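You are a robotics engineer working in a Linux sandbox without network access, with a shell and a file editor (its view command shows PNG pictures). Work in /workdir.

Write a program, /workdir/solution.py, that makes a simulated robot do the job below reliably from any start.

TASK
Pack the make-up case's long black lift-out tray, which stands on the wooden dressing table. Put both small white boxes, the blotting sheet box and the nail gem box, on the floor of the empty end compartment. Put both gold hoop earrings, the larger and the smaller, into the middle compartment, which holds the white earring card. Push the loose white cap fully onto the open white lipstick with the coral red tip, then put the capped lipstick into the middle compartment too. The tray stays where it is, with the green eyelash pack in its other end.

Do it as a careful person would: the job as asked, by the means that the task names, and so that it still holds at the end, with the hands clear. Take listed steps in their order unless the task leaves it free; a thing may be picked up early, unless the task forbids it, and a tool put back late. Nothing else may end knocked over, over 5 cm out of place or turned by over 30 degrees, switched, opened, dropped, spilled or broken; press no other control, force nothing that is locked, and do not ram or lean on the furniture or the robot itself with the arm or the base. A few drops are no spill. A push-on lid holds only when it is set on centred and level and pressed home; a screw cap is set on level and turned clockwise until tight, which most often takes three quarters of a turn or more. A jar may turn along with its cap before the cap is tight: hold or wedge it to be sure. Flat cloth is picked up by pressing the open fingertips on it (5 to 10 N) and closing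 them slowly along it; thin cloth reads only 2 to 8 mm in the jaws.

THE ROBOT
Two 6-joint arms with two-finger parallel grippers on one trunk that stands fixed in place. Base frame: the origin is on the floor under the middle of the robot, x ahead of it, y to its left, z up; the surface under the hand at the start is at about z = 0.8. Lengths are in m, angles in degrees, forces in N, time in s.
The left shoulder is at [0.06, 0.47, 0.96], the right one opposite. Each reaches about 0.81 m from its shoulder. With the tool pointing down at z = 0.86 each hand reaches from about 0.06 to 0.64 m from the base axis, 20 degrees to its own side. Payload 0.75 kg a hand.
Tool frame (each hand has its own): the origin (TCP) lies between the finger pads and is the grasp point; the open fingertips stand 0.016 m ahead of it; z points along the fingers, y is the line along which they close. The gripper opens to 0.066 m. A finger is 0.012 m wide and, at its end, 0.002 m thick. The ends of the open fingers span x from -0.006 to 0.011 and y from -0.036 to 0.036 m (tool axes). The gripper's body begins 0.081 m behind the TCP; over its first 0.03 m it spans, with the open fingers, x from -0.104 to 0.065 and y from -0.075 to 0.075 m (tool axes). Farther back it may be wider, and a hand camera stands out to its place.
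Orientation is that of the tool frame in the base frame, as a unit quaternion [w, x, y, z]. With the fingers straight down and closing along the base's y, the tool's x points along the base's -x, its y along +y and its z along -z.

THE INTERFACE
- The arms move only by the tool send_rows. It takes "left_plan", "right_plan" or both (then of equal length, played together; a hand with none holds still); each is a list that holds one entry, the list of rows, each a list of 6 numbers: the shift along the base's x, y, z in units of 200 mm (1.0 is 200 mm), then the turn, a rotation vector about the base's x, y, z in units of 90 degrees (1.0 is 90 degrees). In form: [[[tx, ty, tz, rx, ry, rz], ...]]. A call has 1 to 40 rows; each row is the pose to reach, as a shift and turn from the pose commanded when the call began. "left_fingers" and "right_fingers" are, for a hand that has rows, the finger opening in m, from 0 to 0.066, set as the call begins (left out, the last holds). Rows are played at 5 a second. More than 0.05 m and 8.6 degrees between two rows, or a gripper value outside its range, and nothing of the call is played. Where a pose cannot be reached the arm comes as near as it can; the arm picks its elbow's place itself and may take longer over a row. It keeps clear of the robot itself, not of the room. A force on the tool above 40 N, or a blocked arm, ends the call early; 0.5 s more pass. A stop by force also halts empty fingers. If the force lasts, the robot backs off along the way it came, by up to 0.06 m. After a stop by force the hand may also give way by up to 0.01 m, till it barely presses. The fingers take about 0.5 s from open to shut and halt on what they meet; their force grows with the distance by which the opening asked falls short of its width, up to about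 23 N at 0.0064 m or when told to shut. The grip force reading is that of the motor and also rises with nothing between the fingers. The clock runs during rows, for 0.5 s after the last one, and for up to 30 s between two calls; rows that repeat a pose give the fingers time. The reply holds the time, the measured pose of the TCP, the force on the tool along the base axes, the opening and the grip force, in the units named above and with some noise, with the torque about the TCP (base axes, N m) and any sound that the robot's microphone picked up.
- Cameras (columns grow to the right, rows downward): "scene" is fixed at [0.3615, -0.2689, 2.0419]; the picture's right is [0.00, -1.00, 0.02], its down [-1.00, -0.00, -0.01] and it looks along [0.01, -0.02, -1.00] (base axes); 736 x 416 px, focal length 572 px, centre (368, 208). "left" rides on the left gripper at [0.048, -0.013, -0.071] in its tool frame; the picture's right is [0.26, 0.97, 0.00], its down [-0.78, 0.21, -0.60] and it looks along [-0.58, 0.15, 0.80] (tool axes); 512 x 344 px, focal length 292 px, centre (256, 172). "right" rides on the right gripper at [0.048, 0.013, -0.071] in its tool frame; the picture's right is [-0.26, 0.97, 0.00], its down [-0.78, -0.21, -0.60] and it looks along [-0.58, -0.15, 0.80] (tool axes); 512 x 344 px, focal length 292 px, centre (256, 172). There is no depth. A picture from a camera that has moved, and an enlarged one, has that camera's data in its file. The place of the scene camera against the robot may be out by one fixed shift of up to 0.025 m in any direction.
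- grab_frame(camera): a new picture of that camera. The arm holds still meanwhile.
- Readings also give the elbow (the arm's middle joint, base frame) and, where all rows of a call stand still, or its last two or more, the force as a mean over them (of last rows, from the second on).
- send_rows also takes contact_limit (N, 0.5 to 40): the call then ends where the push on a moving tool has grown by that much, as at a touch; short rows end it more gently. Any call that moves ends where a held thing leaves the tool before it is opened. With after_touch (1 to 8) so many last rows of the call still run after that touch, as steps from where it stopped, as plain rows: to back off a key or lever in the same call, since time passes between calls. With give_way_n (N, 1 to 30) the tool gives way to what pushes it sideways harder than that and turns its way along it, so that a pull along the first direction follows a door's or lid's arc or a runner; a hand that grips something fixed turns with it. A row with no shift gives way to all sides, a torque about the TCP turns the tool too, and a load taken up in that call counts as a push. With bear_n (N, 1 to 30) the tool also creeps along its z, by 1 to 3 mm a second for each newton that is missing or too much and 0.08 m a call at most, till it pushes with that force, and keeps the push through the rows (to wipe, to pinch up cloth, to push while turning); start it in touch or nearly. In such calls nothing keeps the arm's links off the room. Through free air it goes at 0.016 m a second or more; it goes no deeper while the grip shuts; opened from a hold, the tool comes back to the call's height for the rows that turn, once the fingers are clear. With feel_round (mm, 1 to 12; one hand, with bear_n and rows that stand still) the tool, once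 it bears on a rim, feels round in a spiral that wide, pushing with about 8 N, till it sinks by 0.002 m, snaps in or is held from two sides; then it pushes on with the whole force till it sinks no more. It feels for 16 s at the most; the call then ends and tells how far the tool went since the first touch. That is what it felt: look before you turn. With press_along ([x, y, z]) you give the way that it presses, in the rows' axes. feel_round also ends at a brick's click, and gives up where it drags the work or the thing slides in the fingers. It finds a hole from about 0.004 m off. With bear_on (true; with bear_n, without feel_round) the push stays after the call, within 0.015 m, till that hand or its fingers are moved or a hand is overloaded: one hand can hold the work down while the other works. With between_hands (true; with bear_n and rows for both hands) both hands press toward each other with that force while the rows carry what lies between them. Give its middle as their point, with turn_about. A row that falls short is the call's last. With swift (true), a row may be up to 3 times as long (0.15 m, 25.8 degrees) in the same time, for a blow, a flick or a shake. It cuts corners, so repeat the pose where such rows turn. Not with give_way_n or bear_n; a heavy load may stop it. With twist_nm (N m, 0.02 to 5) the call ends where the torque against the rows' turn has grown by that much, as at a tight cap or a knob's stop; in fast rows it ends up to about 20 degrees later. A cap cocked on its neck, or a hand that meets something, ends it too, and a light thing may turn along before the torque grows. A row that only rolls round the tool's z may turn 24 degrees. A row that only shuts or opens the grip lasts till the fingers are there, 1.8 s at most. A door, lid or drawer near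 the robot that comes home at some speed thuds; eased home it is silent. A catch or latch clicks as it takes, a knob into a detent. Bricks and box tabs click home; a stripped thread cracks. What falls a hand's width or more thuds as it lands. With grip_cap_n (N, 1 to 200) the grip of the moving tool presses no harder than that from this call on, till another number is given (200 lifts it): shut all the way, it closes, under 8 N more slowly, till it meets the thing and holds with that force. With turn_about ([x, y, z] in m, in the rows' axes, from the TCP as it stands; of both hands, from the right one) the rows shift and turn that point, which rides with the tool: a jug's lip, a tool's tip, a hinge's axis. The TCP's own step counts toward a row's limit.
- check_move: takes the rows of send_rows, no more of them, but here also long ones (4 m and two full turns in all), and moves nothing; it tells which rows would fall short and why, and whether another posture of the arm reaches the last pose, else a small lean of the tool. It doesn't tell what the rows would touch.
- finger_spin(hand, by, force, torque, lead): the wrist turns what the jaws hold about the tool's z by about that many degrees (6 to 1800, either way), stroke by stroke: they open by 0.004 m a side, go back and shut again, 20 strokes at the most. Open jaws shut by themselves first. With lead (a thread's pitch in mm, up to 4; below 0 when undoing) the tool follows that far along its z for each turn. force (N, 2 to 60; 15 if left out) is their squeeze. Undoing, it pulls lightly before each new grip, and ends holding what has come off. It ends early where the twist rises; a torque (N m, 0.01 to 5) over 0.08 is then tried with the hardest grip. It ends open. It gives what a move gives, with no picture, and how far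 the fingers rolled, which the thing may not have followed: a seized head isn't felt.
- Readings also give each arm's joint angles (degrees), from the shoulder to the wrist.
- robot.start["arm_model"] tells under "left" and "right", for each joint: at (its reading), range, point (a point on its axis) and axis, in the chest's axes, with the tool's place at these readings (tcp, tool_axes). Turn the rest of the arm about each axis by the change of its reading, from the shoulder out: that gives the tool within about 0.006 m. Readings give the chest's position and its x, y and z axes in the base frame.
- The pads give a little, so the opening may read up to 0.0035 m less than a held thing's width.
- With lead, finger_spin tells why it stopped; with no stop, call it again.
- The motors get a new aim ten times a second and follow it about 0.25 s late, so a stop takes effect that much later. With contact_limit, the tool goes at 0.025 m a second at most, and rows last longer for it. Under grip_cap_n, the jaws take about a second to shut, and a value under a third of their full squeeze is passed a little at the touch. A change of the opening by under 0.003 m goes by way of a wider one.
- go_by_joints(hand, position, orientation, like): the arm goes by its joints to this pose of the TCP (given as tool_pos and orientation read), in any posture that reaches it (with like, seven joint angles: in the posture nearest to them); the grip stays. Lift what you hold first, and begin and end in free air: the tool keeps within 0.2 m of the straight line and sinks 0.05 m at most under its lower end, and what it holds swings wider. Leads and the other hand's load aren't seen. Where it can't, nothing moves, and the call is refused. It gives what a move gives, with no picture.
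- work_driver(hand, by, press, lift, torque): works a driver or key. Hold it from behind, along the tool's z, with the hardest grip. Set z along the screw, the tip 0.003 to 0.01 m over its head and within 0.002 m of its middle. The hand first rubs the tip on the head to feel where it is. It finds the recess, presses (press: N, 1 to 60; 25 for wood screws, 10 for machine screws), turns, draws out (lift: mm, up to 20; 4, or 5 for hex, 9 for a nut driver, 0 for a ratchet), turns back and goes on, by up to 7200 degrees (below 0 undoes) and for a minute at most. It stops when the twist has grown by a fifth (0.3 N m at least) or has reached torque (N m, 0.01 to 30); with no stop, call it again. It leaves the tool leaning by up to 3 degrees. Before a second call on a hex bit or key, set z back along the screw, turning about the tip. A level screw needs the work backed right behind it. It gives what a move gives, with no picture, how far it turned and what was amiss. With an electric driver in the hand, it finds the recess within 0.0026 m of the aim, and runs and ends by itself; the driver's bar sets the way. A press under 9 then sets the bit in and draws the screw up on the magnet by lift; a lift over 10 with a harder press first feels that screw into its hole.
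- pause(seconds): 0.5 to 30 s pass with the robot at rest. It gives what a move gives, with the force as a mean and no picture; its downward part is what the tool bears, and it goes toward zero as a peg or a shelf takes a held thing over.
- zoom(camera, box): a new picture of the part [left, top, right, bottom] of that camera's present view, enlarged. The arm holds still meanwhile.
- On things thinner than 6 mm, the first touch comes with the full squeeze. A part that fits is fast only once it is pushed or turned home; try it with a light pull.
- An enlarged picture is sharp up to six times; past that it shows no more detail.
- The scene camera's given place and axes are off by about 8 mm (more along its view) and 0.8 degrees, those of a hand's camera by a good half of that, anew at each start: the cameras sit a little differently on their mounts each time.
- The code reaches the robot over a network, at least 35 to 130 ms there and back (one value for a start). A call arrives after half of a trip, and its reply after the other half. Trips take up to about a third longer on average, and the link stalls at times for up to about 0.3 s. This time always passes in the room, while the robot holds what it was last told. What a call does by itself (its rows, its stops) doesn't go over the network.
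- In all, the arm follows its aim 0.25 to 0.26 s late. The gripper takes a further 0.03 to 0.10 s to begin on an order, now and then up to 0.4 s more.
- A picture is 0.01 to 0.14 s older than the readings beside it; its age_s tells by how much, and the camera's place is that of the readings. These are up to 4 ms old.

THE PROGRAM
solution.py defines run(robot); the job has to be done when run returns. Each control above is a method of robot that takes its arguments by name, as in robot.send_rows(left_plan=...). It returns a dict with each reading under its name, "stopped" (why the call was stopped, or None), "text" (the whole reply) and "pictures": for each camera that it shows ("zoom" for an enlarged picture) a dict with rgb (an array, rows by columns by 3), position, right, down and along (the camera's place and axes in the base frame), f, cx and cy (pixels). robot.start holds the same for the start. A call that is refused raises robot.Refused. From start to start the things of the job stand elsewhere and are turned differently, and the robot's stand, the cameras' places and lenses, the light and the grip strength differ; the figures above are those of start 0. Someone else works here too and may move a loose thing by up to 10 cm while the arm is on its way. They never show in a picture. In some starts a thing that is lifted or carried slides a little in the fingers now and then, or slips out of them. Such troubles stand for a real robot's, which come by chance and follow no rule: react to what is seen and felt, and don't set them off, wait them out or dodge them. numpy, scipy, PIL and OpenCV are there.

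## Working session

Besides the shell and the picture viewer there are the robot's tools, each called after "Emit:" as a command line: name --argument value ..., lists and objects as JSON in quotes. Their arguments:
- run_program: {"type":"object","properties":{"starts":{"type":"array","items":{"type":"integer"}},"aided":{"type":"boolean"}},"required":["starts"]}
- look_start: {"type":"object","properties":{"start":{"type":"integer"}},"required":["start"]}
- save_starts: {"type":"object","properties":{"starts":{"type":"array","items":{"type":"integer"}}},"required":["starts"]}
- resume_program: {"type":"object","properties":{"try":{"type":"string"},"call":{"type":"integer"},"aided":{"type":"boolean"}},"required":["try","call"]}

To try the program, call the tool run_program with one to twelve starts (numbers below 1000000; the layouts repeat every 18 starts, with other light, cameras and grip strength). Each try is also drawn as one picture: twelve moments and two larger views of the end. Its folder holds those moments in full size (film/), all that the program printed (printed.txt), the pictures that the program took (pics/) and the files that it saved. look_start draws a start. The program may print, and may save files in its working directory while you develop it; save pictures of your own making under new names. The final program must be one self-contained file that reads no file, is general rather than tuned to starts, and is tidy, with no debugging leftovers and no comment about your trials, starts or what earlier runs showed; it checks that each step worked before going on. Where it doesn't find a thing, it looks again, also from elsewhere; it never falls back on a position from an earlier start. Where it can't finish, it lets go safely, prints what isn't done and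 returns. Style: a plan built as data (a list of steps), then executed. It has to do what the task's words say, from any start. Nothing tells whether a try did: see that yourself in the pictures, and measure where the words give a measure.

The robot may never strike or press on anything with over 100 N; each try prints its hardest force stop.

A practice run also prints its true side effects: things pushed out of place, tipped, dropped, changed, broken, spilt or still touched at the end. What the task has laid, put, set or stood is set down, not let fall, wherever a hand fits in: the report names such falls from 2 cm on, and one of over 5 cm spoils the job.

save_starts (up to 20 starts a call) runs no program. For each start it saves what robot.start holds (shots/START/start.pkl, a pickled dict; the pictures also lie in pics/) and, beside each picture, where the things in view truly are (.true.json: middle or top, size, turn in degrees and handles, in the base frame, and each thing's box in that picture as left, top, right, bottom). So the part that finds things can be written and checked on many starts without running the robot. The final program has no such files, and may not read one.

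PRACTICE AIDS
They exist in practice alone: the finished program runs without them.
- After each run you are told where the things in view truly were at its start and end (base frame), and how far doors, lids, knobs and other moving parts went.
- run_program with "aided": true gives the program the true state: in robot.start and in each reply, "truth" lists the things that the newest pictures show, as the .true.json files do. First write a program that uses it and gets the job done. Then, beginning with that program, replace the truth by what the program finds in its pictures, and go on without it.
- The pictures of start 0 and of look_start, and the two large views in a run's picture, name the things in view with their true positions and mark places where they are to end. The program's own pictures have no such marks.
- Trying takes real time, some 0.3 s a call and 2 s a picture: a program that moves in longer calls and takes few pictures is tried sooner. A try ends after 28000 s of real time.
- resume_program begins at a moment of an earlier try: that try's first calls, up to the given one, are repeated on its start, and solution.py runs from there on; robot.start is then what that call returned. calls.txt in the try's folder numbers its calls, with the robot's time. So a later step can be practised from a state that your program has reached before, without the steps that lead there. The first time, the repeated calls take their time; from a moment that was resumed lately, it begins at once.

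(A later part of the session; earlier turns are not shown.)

Emit:
run_program --starts '[140,141,142,143,144,145,146,147,148,149]'

```text
start 140: the program ran to its end; ended at 444 s after 307 calls; force stops 0; side effects: none; picture: runs/042_start140/film.png
truly, at the start (base frame, m): blotting sheet box middle [0.343, 0.249, 0.811], turned 16.0 degrees; lift-out tray card compartment top [0.372, 0.075, 0.803], turned -90.0 degrees; nail gem box middle [0.478, 0.302, 0.811], turned -141.0 degrees; hoop earring middle [0.48, -0.321, 0.802], turned -104.0 degrees; lift-out tray jewellery compartment top [0.371, -0.044, 0.803], turned -90.0 degrees; hoop earring middle [0.527, 0.125, 0.802], turned 92.0 degrees; lipstick middle [0.473, -0.265, 0.833], turned -73.0 degrees; lipstick cap middle [0.32, -0.25, 0.823], turned -90.0 degrees; false eyelash pack middle [0.37, -0.163, 0.812], turned -88.0 degrees; lift-out tray middle [0.371, -0.044, 0.826], turned -90.0 degrees; earring card middle [0.399, -0.044, 0.803], turned -76.0 degrees; make-up case left latch middle [0.582, -0.084, 1.267], turned to -0.0 degrees (shut 0.0, open 120.0); bronzer compact lid middle [0.59, 0.25, 0.813], turned to -0.0 degrees (shut 0.0, open 120.0); bronzer compact middle [0.59, 0.25, 0.804], turned -90.0 degrees; make-up case plain lid middle [0.722, -0.179, 1.139], turned to -0.0 degrees (shut 0.0, open 92.0); make-up case upper handle-side tray middle [0.722, -0.018, 1.045], slid to 0.0 (shut 0.0, open 0.115)
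truly, at the end (base frame, m): blotting sheet box middle [0.415, 0.074, 0.814], turned -90.0 degrees; lift-out tray card compartment top [0.371, 0.075, 0.803], turned -90.0 degrees; nail gem box middle [0.352, 0.08, 0.814], turned 90.0 degrees; hoop earring middle [0.398, -0.029, 0.805], turned -82.0 degrees; lift-out tray jewellery compartment top [0.371, -0.044, 0.803], turned -90.0 degrees; hoop earring middle [0.393, -0.052, 0.808], turned 27.0 degrees; lipstick middle [0.332, -0.04, 0.836], turned -14.0 degrees; lipstick cap middle [0.332, -0.04, 0.853], turned -46.0 degrees; false eyelash pack middle [0.37, -0.163, 0.812], turned -88.0 degrees; lift-out tray middle [0.371, -0.044, 0.826], turned -90.0 degrees; earring card middle [0.399, -0.043, 0.803], turned -77.0 degrees
truly, parts that move: make-up case left latch turns from 0 (shut) to 120 (open) degrees: -0 at the start, -0 to -0 on the way, -0 at the end; bronzer compact lid turns from 0 (shut) to 120 (open) degrees: -0 at the start, -0 to -0 on the way, -0 at the end; make-up case plain lid turns from 0 (shut) to 92 (open) degrees: -0 at the start, -0 to -0 on the way, -0 at the end; make-up case upper handle-side tray slides from 0 (shut) to 115 (open) mm: 0 at the start, 0 to 0 on the way, 0 at the end; make-up case handle lid turns from 0 (shut) to 92 (open) degrees: -0 at the start, -0 to -0 on the way, -0 at the end; straightener arm turns from 0 (shut) to 7 (open) degrees: -0 at the start, -0 to -0 on the way, -0 at the end
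The tray is packed.

start 141: the program ran to its end; ended at 474 s after 314 calls; force stops 0; side effects: none; picture: runs/042_start141/film.png
truly, at the start (base frame, m): blotting sheet box middle [0.259, 0.327, 0.811], turned -45.0 degrees; lift-out tray card compartment top [0.346, 0.155, 0.803], turned -103.0 degrees; nail gem box middle [0.419, 0.297, 0.811], turned -25.0 degrees; hoop earring middle [0.548, -0.359, 0.802], turned 146.0 degrees; lift-out tray jewellery compartment top [0.319, 0.039, 0.803], turned -103.0 degrees; hoop earring middle [0.564, 0.066, 0.802], turned -104.0 degrees; lipstick middle [0.326, -0.383, 0.833], turned 0.0 degrees; lipstick cap middle [0.27, -0.3, 0.823], turned -90.0 degrees; lift-out tray middle [0.319, 0.039, 0.826], turned -103.0 degrees; earring card middle [0.346, 0.033, 0.803], turned -89.0 degrees; make-up case left latch middle [0.532, -0.134, 1.267], turned to -0.0 degrees (shut 0.0, open 120.0); false eyelash pack middle [0.292, -0.077, 0.812], turned -101.0 degrees; make-up case plain lid middle [0.672, -0.229, 1.139], turned to -0.0 degrees (shut 0.0, open 92.0); bronzer compact lid middle [0.54, 0.2, 0.813], turned to -0.0 degrees (shut 0.0, open 120.0); bronzer compact middle [0.54, 0.2, 0.804], turned -90.0 degrees; make-up case handle lid middle [0.672, -0.032, 1.14], turned to -0.0 degrees (shut 0.0, open 92.0)
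truly, at the end (base frame, m): blotting sheet box middle [0.387, 0.145, 0.814], turned -103.0 degrees; lift-out tray card compartment top [0.345, 0.155, 0.803], turned -103.0 degrees; nail gem box middle [0.327, 0.162, 0.814], turned -103.0 degrees; hoop earring middle [0.343, 0.047, 0.808], turned 116.0 degrees; lift-out tray jewellery compartment top [0.318, 0.039, 0.803], turned -103.0 degrees; hoop earring middle [0.332, 0.02, 0.805], turned -164.0 degrees; lipstick middle [0.276, 0.024, 0.836], turned 121.0 degrees; lipstick cap middle [0.276, 0.024, 0.853], turned 14.0 degrees; false eyelash pack middle [0.292, -0.076, 0.812], turned -101.0 degrees; lift-out tray middle [0.318, 0.039, 0.826], turned -103.0 degrees; earring card middle [0.346, 0.033, 0.803], turned -89.0 degrees
truly, parts that move: make-up case left latch turns from 0 (shut) to 120 (open) degrees: -0 at the start, -0 to -0 on the way, -0 at the end; make-up case plain lid turns from 0 (shut) to 92 (open) degrees: -0 at the start, -0 to -0 on the way, -0 at the end; bronzer compact lid turns from 0 (shut) to 120 (open) degrees: -0 at the start, -0 to -0 on the way, -0 at the end; make-up case handle lid turns from 0 (shut) to 92 (open) degrees: -0 at the start, -0 to -0 on the way, -0 at the end; straightener arm turns from 0 (shut) to 7 (open) degrees: -0 at the start, -0 to -0 on the way, -0 at the end
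The tray is packed.

start 142: the program ran to its end; ended at 527 s after 361 calls; force stops 0; side effects: none; picture: runs/042_start142/film.png
truly, at the start (base frame, m): blotting sheet box middle [0.347, 0.307, 0.811], turned -38.0 degrees; lift-out tray card compartment top [0.275, -0.186, 0.803], turned 91.0 degrees; nail gem box middle [0.36, 0.175, 0.811], turned -76.0 degrees; hoop earring middle [0.345, -0.318, 0.802], turned -78.0 degrees; lift-out tray jewellery compartment top [0.273, -0.067, 0.803], turned 91.0 degrees; hoop earring middle [0.452, 0.209, 0.802], turned 162.0 degrees; lipstick middle [0.401, -0.244, 0.833], turned 24.0 degrees; false eyelash pack middle [0.271, 0.052, 0.812], turned 93.0 degrees; lift-out tray middle [0.273, -0.067, 0.826], turned 91.0 degrees; earring card middle [0.245, -0.068, 0.803], turned 105.0 degrees; lipstick cap middle [0.27, -0.3, 0.823], turned -90.0 degrees; make-up case left latch middle [0.532, -0.134, 1.267], turned to -0.0 degrees (shut 0.0, open 120.0); bronzer compact lid middle [0.54, 0.2, 0.813], turned to -0.0 degrees (shut 0.0, open 120.0); bronzer compact middle [0.54, 0.2, 0.804], turned -90.0 degrees; make-up case plain lid middle [0.672, -0.229, 1.139], turned to -0.0 degrees (shut 0.0, open 92.0); make-up case handle lid middle [0.672, -0.032, 1.14], turned to -0.0 degrees (shut 0.0, open 92.0)
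truly, at the end (base frame, m): blotting sheet box middle [0.317, -0.185, 0.814], turned -89.0 degrees; lift-out tray card compartment top [0.274, -0.186, 0.803], turned 91.0 degrees; nail gem box middle [0.254, -0.192, 0.814], turned -89.0 degrees; hoop earring middle [0.249, -0.086, 0.805], turned 25.0 degrees; lift-out tray jewellery compartment top [0.272, -0.067, 0.803], turned 91.0 degrees; hoop earring middle [0.25, -0.061, 0.808], turned 151.0 degrees; lipstick middle [0.314, -0.051, 0.836], turned 9.0 degrees; earring card middle [0.244, -0.068, 0.803], turned 105.0 degrees; lift-out tray middle [0.272, -0.067, 0.826], turned 91.0 degrees; lipstick cap middle [0.314, -0.051, 0.853], turned -62.0 degrees; false eyelash pack middle [0.27, 0.052, 0.812], turned 93.0 degrees
truly, parts that move: make-up case left latch turns from 0 (shut) to 120 (open) degrees: -0 at the start, -0 to -0 on the way, -0 at the end; bronzer compact lid turns from 0 (shut) to 120 (open) degrees: -0 at the start, -0 to -0 on the way, -0 at the end; make-up case plain lid turns from 0 (shut) to 92 (open) degrees: -0 at the start, -0 to -0 on the way, -0 at the end; make-up case handle lid turns from 0 (shut) to 92 (open) degrees: -0 at the start, -0 to -0 on the way, -0 at the end; make-up case handle turns from 0 (shut) to 88 (open) degrees: 0 at the start, 0 to 0 on the way, 0 at the end
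The tray is packed.

start 143: the program ran to its end; ended at 430 s after 304 calls; force stops 0; side effects: none; picture: runs/042_start143/film.png
truly, at the start (base frame, m): blotting sheet box middle [0.258, 0.141, 0.811], turned -180.0 degrees; lift-out tray card compartment top [0.358, -0.024, 0.803], turned -91.0 degrees; nail gem box middle [0.384, 0.14, 0.811], turned -16.0 degrees; hoop earring middle [0.492, -0.526, 0.802], turned -76.0 degrees; lift-out tray jewellery compartment top [0.356, -0.143, 0.803], turned -91.0 degrees; hoop earring middle [0.513, 0.022, 0.802], turned -126.0 degrees; lipstick middle [0.309, -0.39, 0.833], turned -76.0 degrees; lift-out tray middle [0.356, -0.143, 0.826], turned -91.0 degrees; earring card middle [0.384, -0.144, 0.803], turned -77.0 degrees; lipstick cap middle [0.27, -0.35, 0.823], turned -90.0 degrees; eyeshadow palette lid middle [0.606, -0.242, 1.052], turned to -0.0 degrees (shut 0.0, open 120.0); make-up case left latch middle [0.532, -0.184, 1.267], turned to -0.0 degrees (shut 0.0, open 120.0); false eyelash pack middle [0.354, -0.262, 0.812], turned -89.0 degrees; bronzer compact lid middle [0.54, 0.15, 0.813], turned to -0.0 degrees (shut 0.0, open 120.0); make-up case plain lid middle [0.672, -0.279, 1.139], turned to -0.0 degrees (shut 0.0, open 92.0); bronzer compact middle [0.54, 0.15, 0.804], turned -90.0 degrees
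truly, at the end (base frame, m): blotting sheet box middle [0.334, -0.023, 0.814], turned 89.0 degrees; lift-out tray card compartment top [0.355, -0.023, 0.803], turned -90.0 degrees; nail gem box middle [0.398, -0.021, 0.814], turned -90.0 degrees; hoop earring middle [0.378, -0.154, 0.808], turned -34.0 degrees; lift-out tray jewellery compartment top [0.354, -0.142, 0.803], turned -90.0 degrees; hoop earring middle [0.378, -0.131, 0.805], turned -77.0 degrees; lipstick middle [0.316, -0.166, 0.836], turned -61.0 degrees; lipstick cap middle [0.316, -0.166, 0.853], turned -89.0 degrees; lift-out tray middle [0.354, -0.142, 0.826], turned -90.0 degrees; false eyelash pack middle [0.353, -0.261, 0.812], turned -88.0 degrees; earring card middle [0.381, -0.142, 0.803], turned -76.0 degrees
truly, parts that move: eyeshadow palette lid turns from 0 (shut) to 120 (open) degrees: -0 at the start, -0 to -0 on the way, -0 at the end; make-up case left latch turns from 0 (shut) to 120 (open) degrees: -0 at the start, -0 to -0 on the way, -0 at the end; bronzer compact lid turns from 0 (shut) to 120 (open) degrees: -0 at the start, -0 to -0 on the way, -0 at the end; make-up case plain lid turns from 0 (shut) to 92 (open) degrees: -0 at the start, -0 to -0 on the way, -0 at the end; make-up case upper plain-side tray slides from 0 (shut) to 115 (open) mm: 0 at the start, 0 to 0 on the way, 0 at the end; blusher compact lid turns from 0 (shut) to 120 (open) degrees: -0 at the start, -0 to -0 on the way, -0 at the end; make-up case handle lid turns from 0 (shut) to 92 (open) degrees: -0 at the start, -0 to -0 on the way, -0 at the end; make-up case lower plain-side tray slides from 0 (shut) to 115 (open) mm: 0 at the start, 0 to 0 on the way, 0 at the end
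The tray is packed.

start 144: the program ran to its end; ended at 481 s after 318 calls; force stops 0; side effects: none; picture: runs/042_start144/film.png
truly, at the start (base frame, m): blotting sheet box middle [0.338, -0.121, 0.811], turned -26.0 degrees; lift-out tray card compartment top [0.346, -0.497, 0.803], turned 96.0 degrees; nail gem box middle [0.465, -0.012, 0.811], turned -116.0 degrees; hoop earring middle [0.447, -0.719, 0.802], turned 176.0 degrees; lift-out tray jewellery compartment top [0.334, -0.379, 0.803], turned 96.0 degrees; hoop earring middle [0.614, -0.264, 0.802], turned 33.0 degrees; lipstick middle [0.395, -0.719, 0.833], turned -56.0 degrees; make-up case left latch middle [0.582, -0.484, 1.267], turned to -0.0 degrees (shut 0.0, open 120.0); straightener switch middle [0.562, 0.345, 0.82], slid to 0.0 (shut 0.0, open 0.01); hair straightener cord middle [0.629, 0.556, 0.809]; hair straightener middle [0.578, 0.261, 0.822], turned -90.0 degrees; lift-out tray middle [0.334, -0.379, 0.826], turned 96.0 degrees; straightener arm middle [0.585, 0.244, 0.848], turned to -0.0 degrees (shut 0.0, open 7.0); earring card middle [0.306, -0.382, 0.803], turned 110.0 degrees; heat mat middle [0.585, 0.26, 0.802], turned -90.0 degrees; eyeshadow palette lid middle [0.656, -0.542, 1.052], turned to -0.0 degrees (shut 0.0, open 120.0)
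truly, at the end (base frame, m): blotting sheet box middle [0.387, -0.493, 0.814], turned -85.0 degrees; lift-out tray card compartment top [0.344, -0.498, 0.803], turned 95.0 degrees; nail gem box middle [0.323, -0.499, 0.814], turned -85.0 degrees; hoop earring middle [0.305, -0.368, 0.808], turned -16.0 degrees; lift-out tray jewellery compartment top [0.333, -0.38, 0.803], turned 95.0 degrees; hoop earring middle [0.31, -0.392, 0.805], turned -52.0 degrees; lipstick middle [0.373, -0.398, 0.836], turned 9.0 degrees; false eyelash pack middle [0.322, -0.261, 0.812], turned 97.0 degrees; earring card middle [0.305, -0.382, 0.803], turned 109.0 degrees; lift-out tray middle [0.333, -0.38, 0.826], turned 95.0 degrees; lipstick cap middle [0.373, -0.398, 0.853], turned -25.0 degrees
truly, parts that move: make-up case left latch turns from 0 (shut) to 120 (open) degrees: -0 at the start, -0 to -0 on the way, -0 at the end; straightener switch slides from 0 (shut) to 10 (open) mm: 0 at the start, 0 to 0 on the way, 0 at the end; straightener arm turns from 0 (shut) to 7 (open) degrees: -0 at the start, -0 to -0 on the way, -0 at the end; eyeshadow palette lid turns from 0 (shut) to 120 (open) degrees: -0 at the start, -0 to -0 on the way, -0 at the end; make-up case handle lid turns from 0 (shut) to 92 (open) degrees: -0 at the start, -0 to -0 on the way, -0 at the end; make-up case plain lid turns from 0 (shut) to 92 (open) degrees: -0 at the start, -0 to -0 on the way, -0 at the end; make-up case upper plain-side tray slides from 0 (shut) to 115 (open) mm: 0 at the start, 0 to 0 on the way, 0 at the end; bronzer compact lid turns from 0 (shut) to 120 (open) degrees: -0 at the start, -0 to -0 on the way, -0 at the end
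While trying to put the second box into the end compartment: the second box isn't seen where it was.
The tray is packed.

start 145: the program ran to its end; ended at 467 s after 303 calls; force stops 0; side effects: none; picture: runs/042_start145/film.png
truly, at the start (base frame, m): blotting sheet box middle [0.309, 0.293, 0.811], turned 160.0 degrees; lift-out tray card compartment top [0.354, 0.143, 0.803], turned -99.0 degrees; nail gem box middle [0.427, 0.452, 0.811], turned 64.0 degrees; hoop earring middle [0.499, -0.341, 0.802], turned -79.0 degrees; lift-out tray jewellery compartment top [0.335, 0.025, 0.803], turned -99.0 degrees; hoop earring middle [0.526, 0.204, 0.802], turned -97.0 degrees; lipstick middle [0.33, -0.276, 0.833], turned -17.0 degrees; lift-out tray middle [0.335, 0.025, 0.826], turned -99.0 degrees; earring card middle [0.363, 0.021, 0.803], turned -85.0 degrees; false eyelash pack middle [0.316, -0.093, 0.812], turned -97.0 degrees; make-up case left latch middle [0.532, -0.034, 1.267], turned to -0.0 degrees (shut 0.0, open 120.0); make-up case upper handle-side tray middle [0.672, 0.032, 1.045], slid to 0.0 (shut 0.0, open 0.115); make-up case handle lid middle [0.672, 0.068, 1.14], turned to -0.0 degrees (shut 0.0, open 92.0); bronzer compact lid middle [0.54, 0.3, 0.813], turned to -0.0 degrees (shut 0.0, open 120.0); make-up case plain lid middle [0.672, -0.129, 1.139], turned to -0.0 degrees (shut 0.0, open 92.0); bronzer compact middle [0.54, 0.3, 0.804], turned -90.0 degrees
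truly, at the end (base frame, m): blotting sheet box middle [0.396, 0.136, 0.814], turned 81.0 degrees; lift-out tray card compartment top [0.354, 0.143, 0.803], turned -99.0 degrees; nail gem box middle [0.335, 0.145, 0.814], turned 82.0 degrees; hoop earring middle [0.361, 0.005, 0.805], turned -61.0 degrees; lift-out tray jewellery compartment top [0.335, 0.025, 0.803], turned -99.0 degrees; hoop earring middle [0.36, 0.03, 0.808], turned -49.0 degrees; lipstick middle [0.295, 0.005, 0.836], turned 35.0 degrees; lipstick cap middle [0.295, 0.005, 0.853], turned -52.0 degrees; false eyelash pack middle [0.316, -0.092, 0.812], turned -97.0 degrees; lift-out tray middle [0.335, 0.025, 0.826], turned -99.0 degrees; earring card middle [0.363, 0.021, 0.803], turned -85.0 degrees
truly, parts that move: make-up case left latch turns from 0 (shut) to 120 (open) degrees: -0 at the start, -0 to -0 on the way, -0 at the end; make-up case upper handle-side tray slides from 0 (shut) to 115 (open) mm: 0 at the start, 0 to 0 on the way, 0 at the end; make-up case handle lid turns from 0 (shut) to 92 (open) degrees: -0 at the start, -0 to -0 on the way, -0 at the end; bronzer compact lid turns from 0 (shut) to 120 (open) degrees: -0 at the start, -0 to -0 on the way, -0 at the end; make-up case plain lid turns from 0 (shut) to 92 (open) degrees: -0 at the start, -0 to -0 on the way, -0 at the end; straightener arm turns from 0 (shut) to 7 (open) degrees: -0 at the start, -0 to -0 on the way, -0 at the end
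The tray is packed.

start 146: the program ran to its end; ended at 820 s after 420 calls; force stops 0; side effects: hoop was dropped, not set down; hoop earring was let fall 7 cm into its place; picture: runs/042_start146/film.png
truly, at the start (base frame, m): blotting sheet box middle [0.294, 0.343, 0.811], turned 87.0 degrees; lift-out tray card compartment top [0.34, 0.146, 0.803], turned -105.0 degrees; nail gem box middle [0.449, 0.287, 0.811], turned -118.0 degrees; hoop earring middle [0.536, -0.309, 0.802], turned 24.0 degrees; lift-out tray jewellery compartment top [0.31, 0.031, 0.803], turned -105.0 degrees; hoop earring middle [0.48, 0.169, 0.802], turned -111.0 degrees; lipstick middle [0.457, -0.236, 0.833], turned -107.0 degrees; lift-out tray middle [0.31, 0.031, 0.826], turned -105.0 degrees; earring card middle [0.337, 0.024, 0.803], turned -91.0 degrees; false eyelash pack middle [0.28, -0.084, 0.812], turned -103.0 degrees; make-up case left latch middle [0.532, -0.034, 1.267], turned to -0.0 degrees (shut 0.0, open 120.0); bronzer compact lid middle [0.54, 0.3, 0.813], turned to -0.0 degrees (shut 0.0, open 120.0); make-up case plain lid middle [0.672, -0.129, 1.139], turned to -0.0 degrees (shut 0.0, open 92.0); bronzer compact middle [0.54, 0.3, 0.804], turned -90.0 degrees; make-up case handle lid middle [0.672, 0.068, 1.14], turned to -0.0 degrees (shut 0.0, open 92.0); brow gel cap middle [0.63, 0.291, 0.808], turned 90.0 degrees
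truly, at the end (base frame, m): blotting sheet box middle [0.379, 0.134, 0.814], turned 76.0 degrees; lift-out tray card compartment top [0.337, 0.148, 0.803], turned -104.0 degrees; nail gem box middle [0.317, 0.153, 0.814], turned -104.0 degrees; hoop earring middle [0.369, -0.072, 0.829], turned -177.0 degrees; lift-out tray jewellery compartment top [0.309, 0.032, 0.803], turned -104.0 degrees; hoop earring middle [0.48, 0.169, 0.802], turned -111.0 degrees; lipstick middle [0.457, -0.236, 0.833], turned -107.0 degrees; lipstick cap middle [0.27, -0.2, 0.823], turned -90.0 degrees; false eyelash pack middle [0.28, -0.083, 0.812], turned -102.0 degrees; lift-out tray middle [0.309, 0.032, 0.826], turned -104.0 degrees; earring card middle [0.336, 0.025, 0.803], turned -90.0 degrees
truly, parts that move: make-up case left latch turns from 0 (shut) to 120 (open) degrees: -0 at the start, -0 to -0 on the way, -0 at the end; bronzer compact lid turns from 0 (shut) to 120 (open) degrees: -0 at the start, -0 to -0 on the way, -0 at the end; make-up case plain lid turns from 0 (shut) to 92 (open) degrees: -0 at the start, -0 to -0 on the way, -0 at the end; make-up case handle lid turns from 0 (shut) to 92 (open) degrees: -0 at the start, -0 to -0 on the way, -0 at the end; make-up case handle turns from 0 (shut) to 88 (open) degrees: 0 at the start, 0 to 0 on the way, 0 at the end
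While trying to put the first hoop into the middle compartment: stopped in row 8 (right hand): the held thing left the tool; the commanded pose is now the measured one.
While trying to put the first hoop into the middle compartment: stopped in row 5 (right hand): the held thing left the tool; the commanded pose is now the measured one.
While trying to put the first hoop into the middle compartment: the first hoop can't be found.
While trying to put the first hoop into the middle compartment: the first hoop can't be found.
While trying to put the first hoop into the middle compartment: the first hoop can't be found.
Not done: put the first hoop into the middle compartment; put the second hoop into the middle compartment; push the cap onto the lipstick; put the capped lipstick into the middle compartment

start 147: the program ran to its end; ended at 529 s after 359 calls; force stops 0; side effects: none; picture: runs/042_start147/film.png
truly, at the start (base frame, m): blotting sheet box middle [0.307, 0.357, 0.811], turned 18.0 degrees; lift-out tray card compartment top [0.331, -0.017, 0.803], turned 74.0 degrees; nail gem box middle [0.445, 0.397, 0.811], turned 150.0 degrees; hoop earring middle [0.633, -0.241, 0.802], turned 17.0 degrees; lift-out tray jewellery compartment top [0.363, 0.098, 0.803], turned 74.0 degrees; hoop earring middle [0.582, 0.266, 0.802], turned -95.0 degrees; lipstick middle [0.407, -0.278, 0.833], turned -69.0 degrees; lift-out tray middle [0.363, 0.098, 0.826], turned 74.0 degrees; earring card middle [0.336, 0.105, 0.803], turned 88.0 degrees; false eyelash pack middle [0.395, 0.213, 0.812], turned 76.0 degrees; lipstick cap middle [0.32, -0.15, 0.823], turned -90.0 degrees; make-up case left latch middle [0.582, 0.016, 1.267],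 turned to -0.0 degrees (shut 0.0, open 120.0); bronzer compact lid middle [0.59, 0.35, 0.813], turned to -0.0 degrees (shut 0.0, open 120.0); bronzer compact middle [0.59, 0.35, 0.804], turned -90.0 degrees; make-up case upper handle-side tray middle [0.722, 0.082, 1.045], slid to 0.0 (shut 0.0, open 0.115); make-up case handle lid middle [0.722, 0.118, 1.14], turned to -0.0 degrees (shut 0.0, open 92.0)
truly, at the end (base frame, m): blotting sheet box middle [0.293, -0.002, 0.814], turned -105.0 degrees; lift-out tray card compartment top [0.333, -0.018, 0.803], turned 75.0 degrees; nail gem box middle [0.354, -0.021, 0.814], turned 75.0 degrees; hoop earring middle [0.335, 0.095, 0.805], turned 57.0 degrees; lift-out tray jewellery compartment top [0.365, 0.097, 0.803], turned 75.0 degrees; hoop earring middle [0.344, 0.117, 0.808], turned 39.0 degrees; lipstick middle [0.393, 0.067, 0.836], turned -68.0 degrees; earring card middle [0.337, 0.105, 0.803], turned 89.0 degrees; lift-out tray middle [0.365, 0.097, 0.826], turned 75.0 degrees; lipstick cap middle [0.393, 0.067, 0.853], turned -103.0 degrees; false eyelash pack middle [0.396, 0.212, 0.812], turned 77.0 degrees
truly, parts that move: make-up case left latch turns from 0 (shut) to 120 (open) degrees: -0 at the start, -0 to -0 on the way, -0 at the end; bronzer compact lid turns from 0 (shut) to 120 (open) degrees: -0 at the start, -0 to -0 on the way, -0 at the end; make-up case upper handle-side tray slides from 0 (shut) to 115 (open) mm: 0 at the start, 0 to 0 on the way, 0 at the end; make-up case handle lid turns from 0 (shut) to 92 (open) degrees: -0 at the start, -0 to -0 on the way, -0 at the end; make-up case plain lid turns from 0 (shut) to 92 (open) degrees: -0 at the start, -0 to -0 on the way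, -0 at the end
While trying to push the first box aside: the first box isn't seen where it was.
While trying to put the capped lipstick into the middle compartment: the hand can't bring the lipstick to its place.
The tray is packed.

start 148: the program ran to its end; ended at 555 s after 375 calls; force stops 0; side effects: none; picture: runs/042_start148/film.png
truly, at the start (base frame, m): blotting sheet box middle [0.255, 0.349, 0.811], turned 119.0 degrees; lift-out tray card compartment top [0.345, 0.058, 0.803], turned -82.0 degrees; nail gem box middle [0.341, 0.223, 0.811], turned 12.0 degrees; hoop earring middle [0.466, -0.424, 0.802], turned 179.0 degrees; lift-out tray jewellery compartment top [0.362, -0.06, 0.803], turned -82.0 degrees; hoop earring middle [0.579, 0.069, 0.802], turned -163.0 degrees; lipstick middle [0.231, -0.251, 0.833], turned 147.0 degrees; false eyelash pack middle [0.379, -0.178, 0.812], turned -80.0 degrees; lipstick cap middle [0.27, -0.3, 0.823], turned -90.0 degrees; lift-out tray middle [0.362, -0.06, 0.826], turned -82.0 degrees; earring card middle [0.39, -0.056, 0.803], turned -68.0 degrees; make-up case left latch middle [0.532, -0.134, 1.267], turned to -0.0 degrees (shut 0.0, open 120.0); make-up case upper handle-side tray middle [0.672, -0.068, 1.045], slid to 0.0 (shut 0.0, open 0.115); make-up case plain lid middle [0.672, -0.229, 1.139], turned to -0.0 degrees (shut 0.0, open 92.0); bronzer compact lid middle [0.54, 0.2, 0.813], turned to -0.0 degrees (shut 0.0, open 120.0); make-up case handle lid middle [0.672, -0.032, 1.14], turned to -0.0 degrees (shut 0.0, open 92.0)
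truly, at the end (base frame, m): blotting sheet box middle [0.385, 0.066, 0.814], turned 99.0 degrees; lift-out tray card compartment top [0.342, 0.058, 0.803], turned -81.0 degrees; nail gem box middle [0.321, 0.058, 0.814], turned -82.0 degrees; hoop earring middle [0.37, -0.045, 0.805], turned -169.0 degrees; lift-out tray jewellery compartment top [0.36, -0.06, 0.803], turned -81.0 degrees; hoop earring middle [0.381, -0.066, 0.808], turned -66.0 degrees; lipstick middle [0.326, -0.085, 0.836], turned 154.0 degrees; lipstick cap middle [0.326, -0.085, 0.853], turned -68.0 degrees; false eyelash pack middle [0.378, -0.177, 0.812], turned -79.0 degrees; lift-out tray middle [0.36, -0.06, 0.826], turned -81.0 degrees; earring card middle [0.389, -0.056, 0.803], turned -67.0 degrees
truly, parts that move: make-up case left latch turns from 0 (shut) to 120 (open) degrees: -0 at the start, -0 to -0 on the way, -0 at the end; make-up case upper handle-side tray slides from 0 (shut) to 115 (open) mm: 0 at the start, 0 to 0 on the way, 0 at the end; make-up case plain lid turns from 0 (shut) to 92 (open) degrees: -0 at the start, -0 to -0 on the way, -0 at the end; bronzer compact lid turns from 0 (shut) to 120 (open) degrees: -0 at the start, -0 to -0 on the way, -0 at the end; make-up case handle lid turns from 0 (shut) to 92 (open) degrees: -0 at the start, -0 to -0 on the way, -0 at the end; straightener arm turns from 0 (shut) to 7 (open) degrees: -0 at the start, -0 to -0 on the way, -0 at the end
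While trying to put the second hoop into the middle compartment: the fingers met something on the way down to the second hoop.
The tray is packed.

start 149: the program ran to its end; ended at 445 s after 306 calls; force stops 0; side effects: none; picture: runs/042_start149/film.png
truly, at the start (base frame, m): blotting sheet box middle [0.306, 0.246, 0.811], turned 115.0 degrees; lift-out tray card compartment top [0.35, 0.019, 0.803], turned -90.0 degrees; nail gem box middle [0.388, 0.141, 0.811], turned 106.0 degrees; hoop earring middle [0.443, -0.516, 0.802], turned -104.0 degrees; lift-out tray jewellery compartment top [0.35, -0.1, 0.803], turned -90.0 degrees; hoop earring middle [0.477, 0.06, 0.802], turned 86.0 degrees; lipstick middle [0.298, -0.389, 0.833], turned 104.0 degrees; lift-out tray middle [0.35, -0.1, 0.826], turned -90.0 degrees; earring card middle [0.378, -0.1, 0.803], turned -76.0 degrees; make-up case left latch middle [0.532, -0.184, 1.267], turned to -0.0 degrees (shut 0.0, open 120.0); lipstick cap middle [0.27, -0.35, 0.823], turned -90.0 degrees; false eyelash pack middle [0.35, -0.219, 0.812], turned -88.0 degrees; make-up case plain lid middle [0.672, -0.279, 1.139], turned to -0.0 degrees (shut 0.0, open 92.0); bronzer compact lid middle [0.54, 0.15, 0.813], turned to -0.0 degrees (shut 0.0, open 120.0); bronzer compact middle [0.54, 0.15, 0.804], turned -90.0 degrees; make-up case handle lid middle [0.672, -0.082, 1.14], turned to -0.0 degrees (shut 0.0, open 92.0)
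truly, at the end (base frame, m): blotting sheet box middle [0.391, 0.019, 0.814], turned 90.0 degrees; lift-out tray card compartment top [0.348, 0.019, 0.803], turned -90.0 degrees; nail gem box middle [0.328, 0.019, 0.814], turned 90.0 degrees; hoop earring middle [0.376, -0.115, 0.808], turned -61.0 degrees; lift-out tray jewellery compartment top [0.349, -0.1, 0.803], turned -90.0 degrees; hoop earring middle [0.376, -0.09, 0.805], turned 133.0 degrees; lipstick middle [0.313, -0.126, 0.836], turned 149.0 degrees; lipstick cap middle [0.313, -0.126, 0.853], turned -60.0 degrees; false eyelash pack middle [0.349, -0.218, 0.812], turned -87.0 degrees; lift-out tray middle [0.349, -0.1, 0.826], turned -90.0 degrees; earring card middle [0.377, -0.099, 0.803], turned -76.0 degrees
truly, parts that move: make-up case left latch turns from 0 (shut) to 120 (open) degrees: -0 at the start, -0 to -0 on the way, -0 at the end; make-up case plain lid turns from 0 (shut) to 92 (open) degrees: -0 at the start, -0 to -0 on the way, -0 at the end; bronzer compact lid turns from 0 (shut) to 120 (open) degrees: -0 at the start, -0 to -0 on the way, -0 at the end; make-up case handle lid turns from 0 (shut) to 92 (open) degrees: -0 at the start, -0 to -0 on the way, -0 at the end; straightener arm turns from 0 (shut) to 7 (open) degrees: -0 at the start, -0 to -0 on the way, -0 at the end
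The tray is packed.
```

```bash
cd /workdir; ls runs | tail -15; ls runs/042_start146; cat runs/042_start146/printed.txt; cmp solution.py clean_042.py && echo same; wc -l solution.py
```

```text
041_start22
041_start23
041_start25
041_start35
041_start46
042_start140
042_start141
042_start142
042_start143
042_start144
042_start145
042_start146
042_start147
042_start148
042_start149
calls.txt
film
film.png
pics
printed.txt
solution.py
While trying to put the first hoop into the middle compartment: stopped in row 8 (right hand): the held thing left the tool; the commanded pose is now the measured one.
While trying to put the first hoop into the middle compartment: stopped in row 5 (right hand): the held thing left the tool; the commanded pose is now the measured one.
While trying to put the first hoop into the middle compartment: the first hoop can't be found.
While trying to put the first hoop into the middle compartment: the first hoop can't be found.
While trying to put the first hoop into the middle compartment: the first hoop can't be found.
Not done: put the first hoop into the middle compartment; put the second hoop into the middle compartment; push the cap onto the lipstick; put the capped lipstick into the middle compartment
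same
1926 solution.py
```

```bash
cd /workdir; cat runs/042_start146/calls.txt | cut -c1-220 | tail -120; ls runs/042_start146/pics | grep png | tail -50
```

```text
301 547.3 s send_rows
302 547.3 s grab_frame
303 550.1 s send_rows
304 553.5 s send_rows
305 553.6 s grab_frame
306 555.5 s send_rows
307 555.5 s grab_frame
308 558.7 s send_rows
309 563.4 s send_rows
310 564.9 s send_rows
311 564.9 s grab_frame
312 569.3 s send_rows
313 569.4 s grab_frame
314 574.0 s send_rows
315 574.0 s grab_frame
316 577.4 s send_rows
317 577.5 s grab_frame
318 582.1 s send_rows
319 585.5 s send_rows
320 585.6 s grab_frame
321 589.2 s send_rows
322 593.8 s send_rows
323 597.0 s send_rows
324 597.0 s grab_frame
325 599.2 s send_rows
326 599.2 s grab_frame
327 602.5 s send_rows
328 602.5 s grab_frame
329 607.5 s send_rows
330 607.5 s grab_frame
331 612.3 s send_rows
332 615.9 s send_rows
333 618.2 s send_rows
334 618.2 s grab_frame
335 622.5 s send_rows
336 622.5 s grab_frame
337 624.3 s send_rows
338 624.4 s grab_frame
339 626.0 s send_rows
340 626.1 s grab_frame
341 628.0 s send_rows
342 628.1 s grab_frame
343 632.8 s send_rows
344 636.4 s send_rows
345 636.4 s grab_frame
346 640.2 s send_rows
347 644.8 s send_rows
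348 646.3 s send_rows
349 646.4 s grab_frame
350 651.3 s send_rows
351 655.8 s send_rows
352 655.8 s grab_frame
353 666.4 s send_rows
354 668.8 s send_rows
355 668.8 s grab_frame
356 671.4 s send_rows
357 676.1 s send_rows
358 677.3 s send_rows
359 677.3 s grab_frame
360 691.6 s send_rows
361 692.8 s send_rows
362 695.2 s send_rows
363 695.3 s grab_frame
364 697.9 s send_rows
365 700.1 s send_rows
366 700.1 s grab_frame
367 716.9 s send_rows
368 717.0 s grab_frame
369 719.8 s send_rows
370 723.2 s send_rows
371 723.2 s grab_frame
372 726.8 s send_rows
373 726.8 s grab_frame
374 726.9 s zoom
375 726.9 s zoom
376 727.0 s zoom
377 727.1 s zoom
378 733.0 s send_rows
379 733.1 s grab_frame
380 736.0 s send_rows
381 738.2 s send_rows
382 738.2 s grab_frame
383 740.2 s send_rows
384 740.2 s grab_frame
385 743.0 s send_rows
386 746.4 s send_rows
387 746.5 s grab_frame
388 748.4 s send_rows
389 748.5 s grab_frame
390 751.8 s send_rows
391 756.4 s send_rows
392 758.0 s send_rows
393 758.0 s grab_frame
394 762.3 s send_rows
395 762.4 s grab_frame
396 766.9 s send_rows
397 767.0 s grab_frame
398 770.4 s send_rows
399 770.4 s grab_frame
400 775.1 s send_rows
401 778.5 s send_rows
402 778.5 s grab_frame
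403 782.2 s send_rows
404 786.8 s send_rows
405 789.9 s send_rows
406 789.9 s grab_frame
407 792.1 s send_rows
408 792.1 s grab_frame
409 795.1 s send_rows
410 795.2 s grab_frame
411 798.8 s send_rows
412 798.8 s grab_frame
413 803.7 s send_rows
414 807.2 s send_rows
415 809.5 s send_rows
416 809.5 s grab_frame
417 814.2 s send_rows
418 814.3 s grab_frame
419 819.0 s send_rows
420 820.4 s send_rows
335_zoom.png
337_left.png
340_right.png
342_right.png
345_left.png
347_left.png
352_right.png
354_right.png
356_right.png
358_right.png
361_left.png
366_right.png
368_right.png
370_right.png
372_right.png
376_left.png
378_left.png
380_left.png
383_left.png
385_left.png
388_right.png
392_left.png
395_right.png
399_left.png
403_right.png
407_left.png
410_right.png
413_right.png
416_left.png
418_scene.png
419_zoom.png
420_zoom.png
421_zoom.png
422_zoom.png
424_left.png
427_right.png
429_right.png
432_left.png
434_left.png
438_right.png
440_right.png
443_right.png
445_right.png
448_left.png
452_right.png
454_right.png
456_right.png
458_right.png
463_left.png
465_left.png
```

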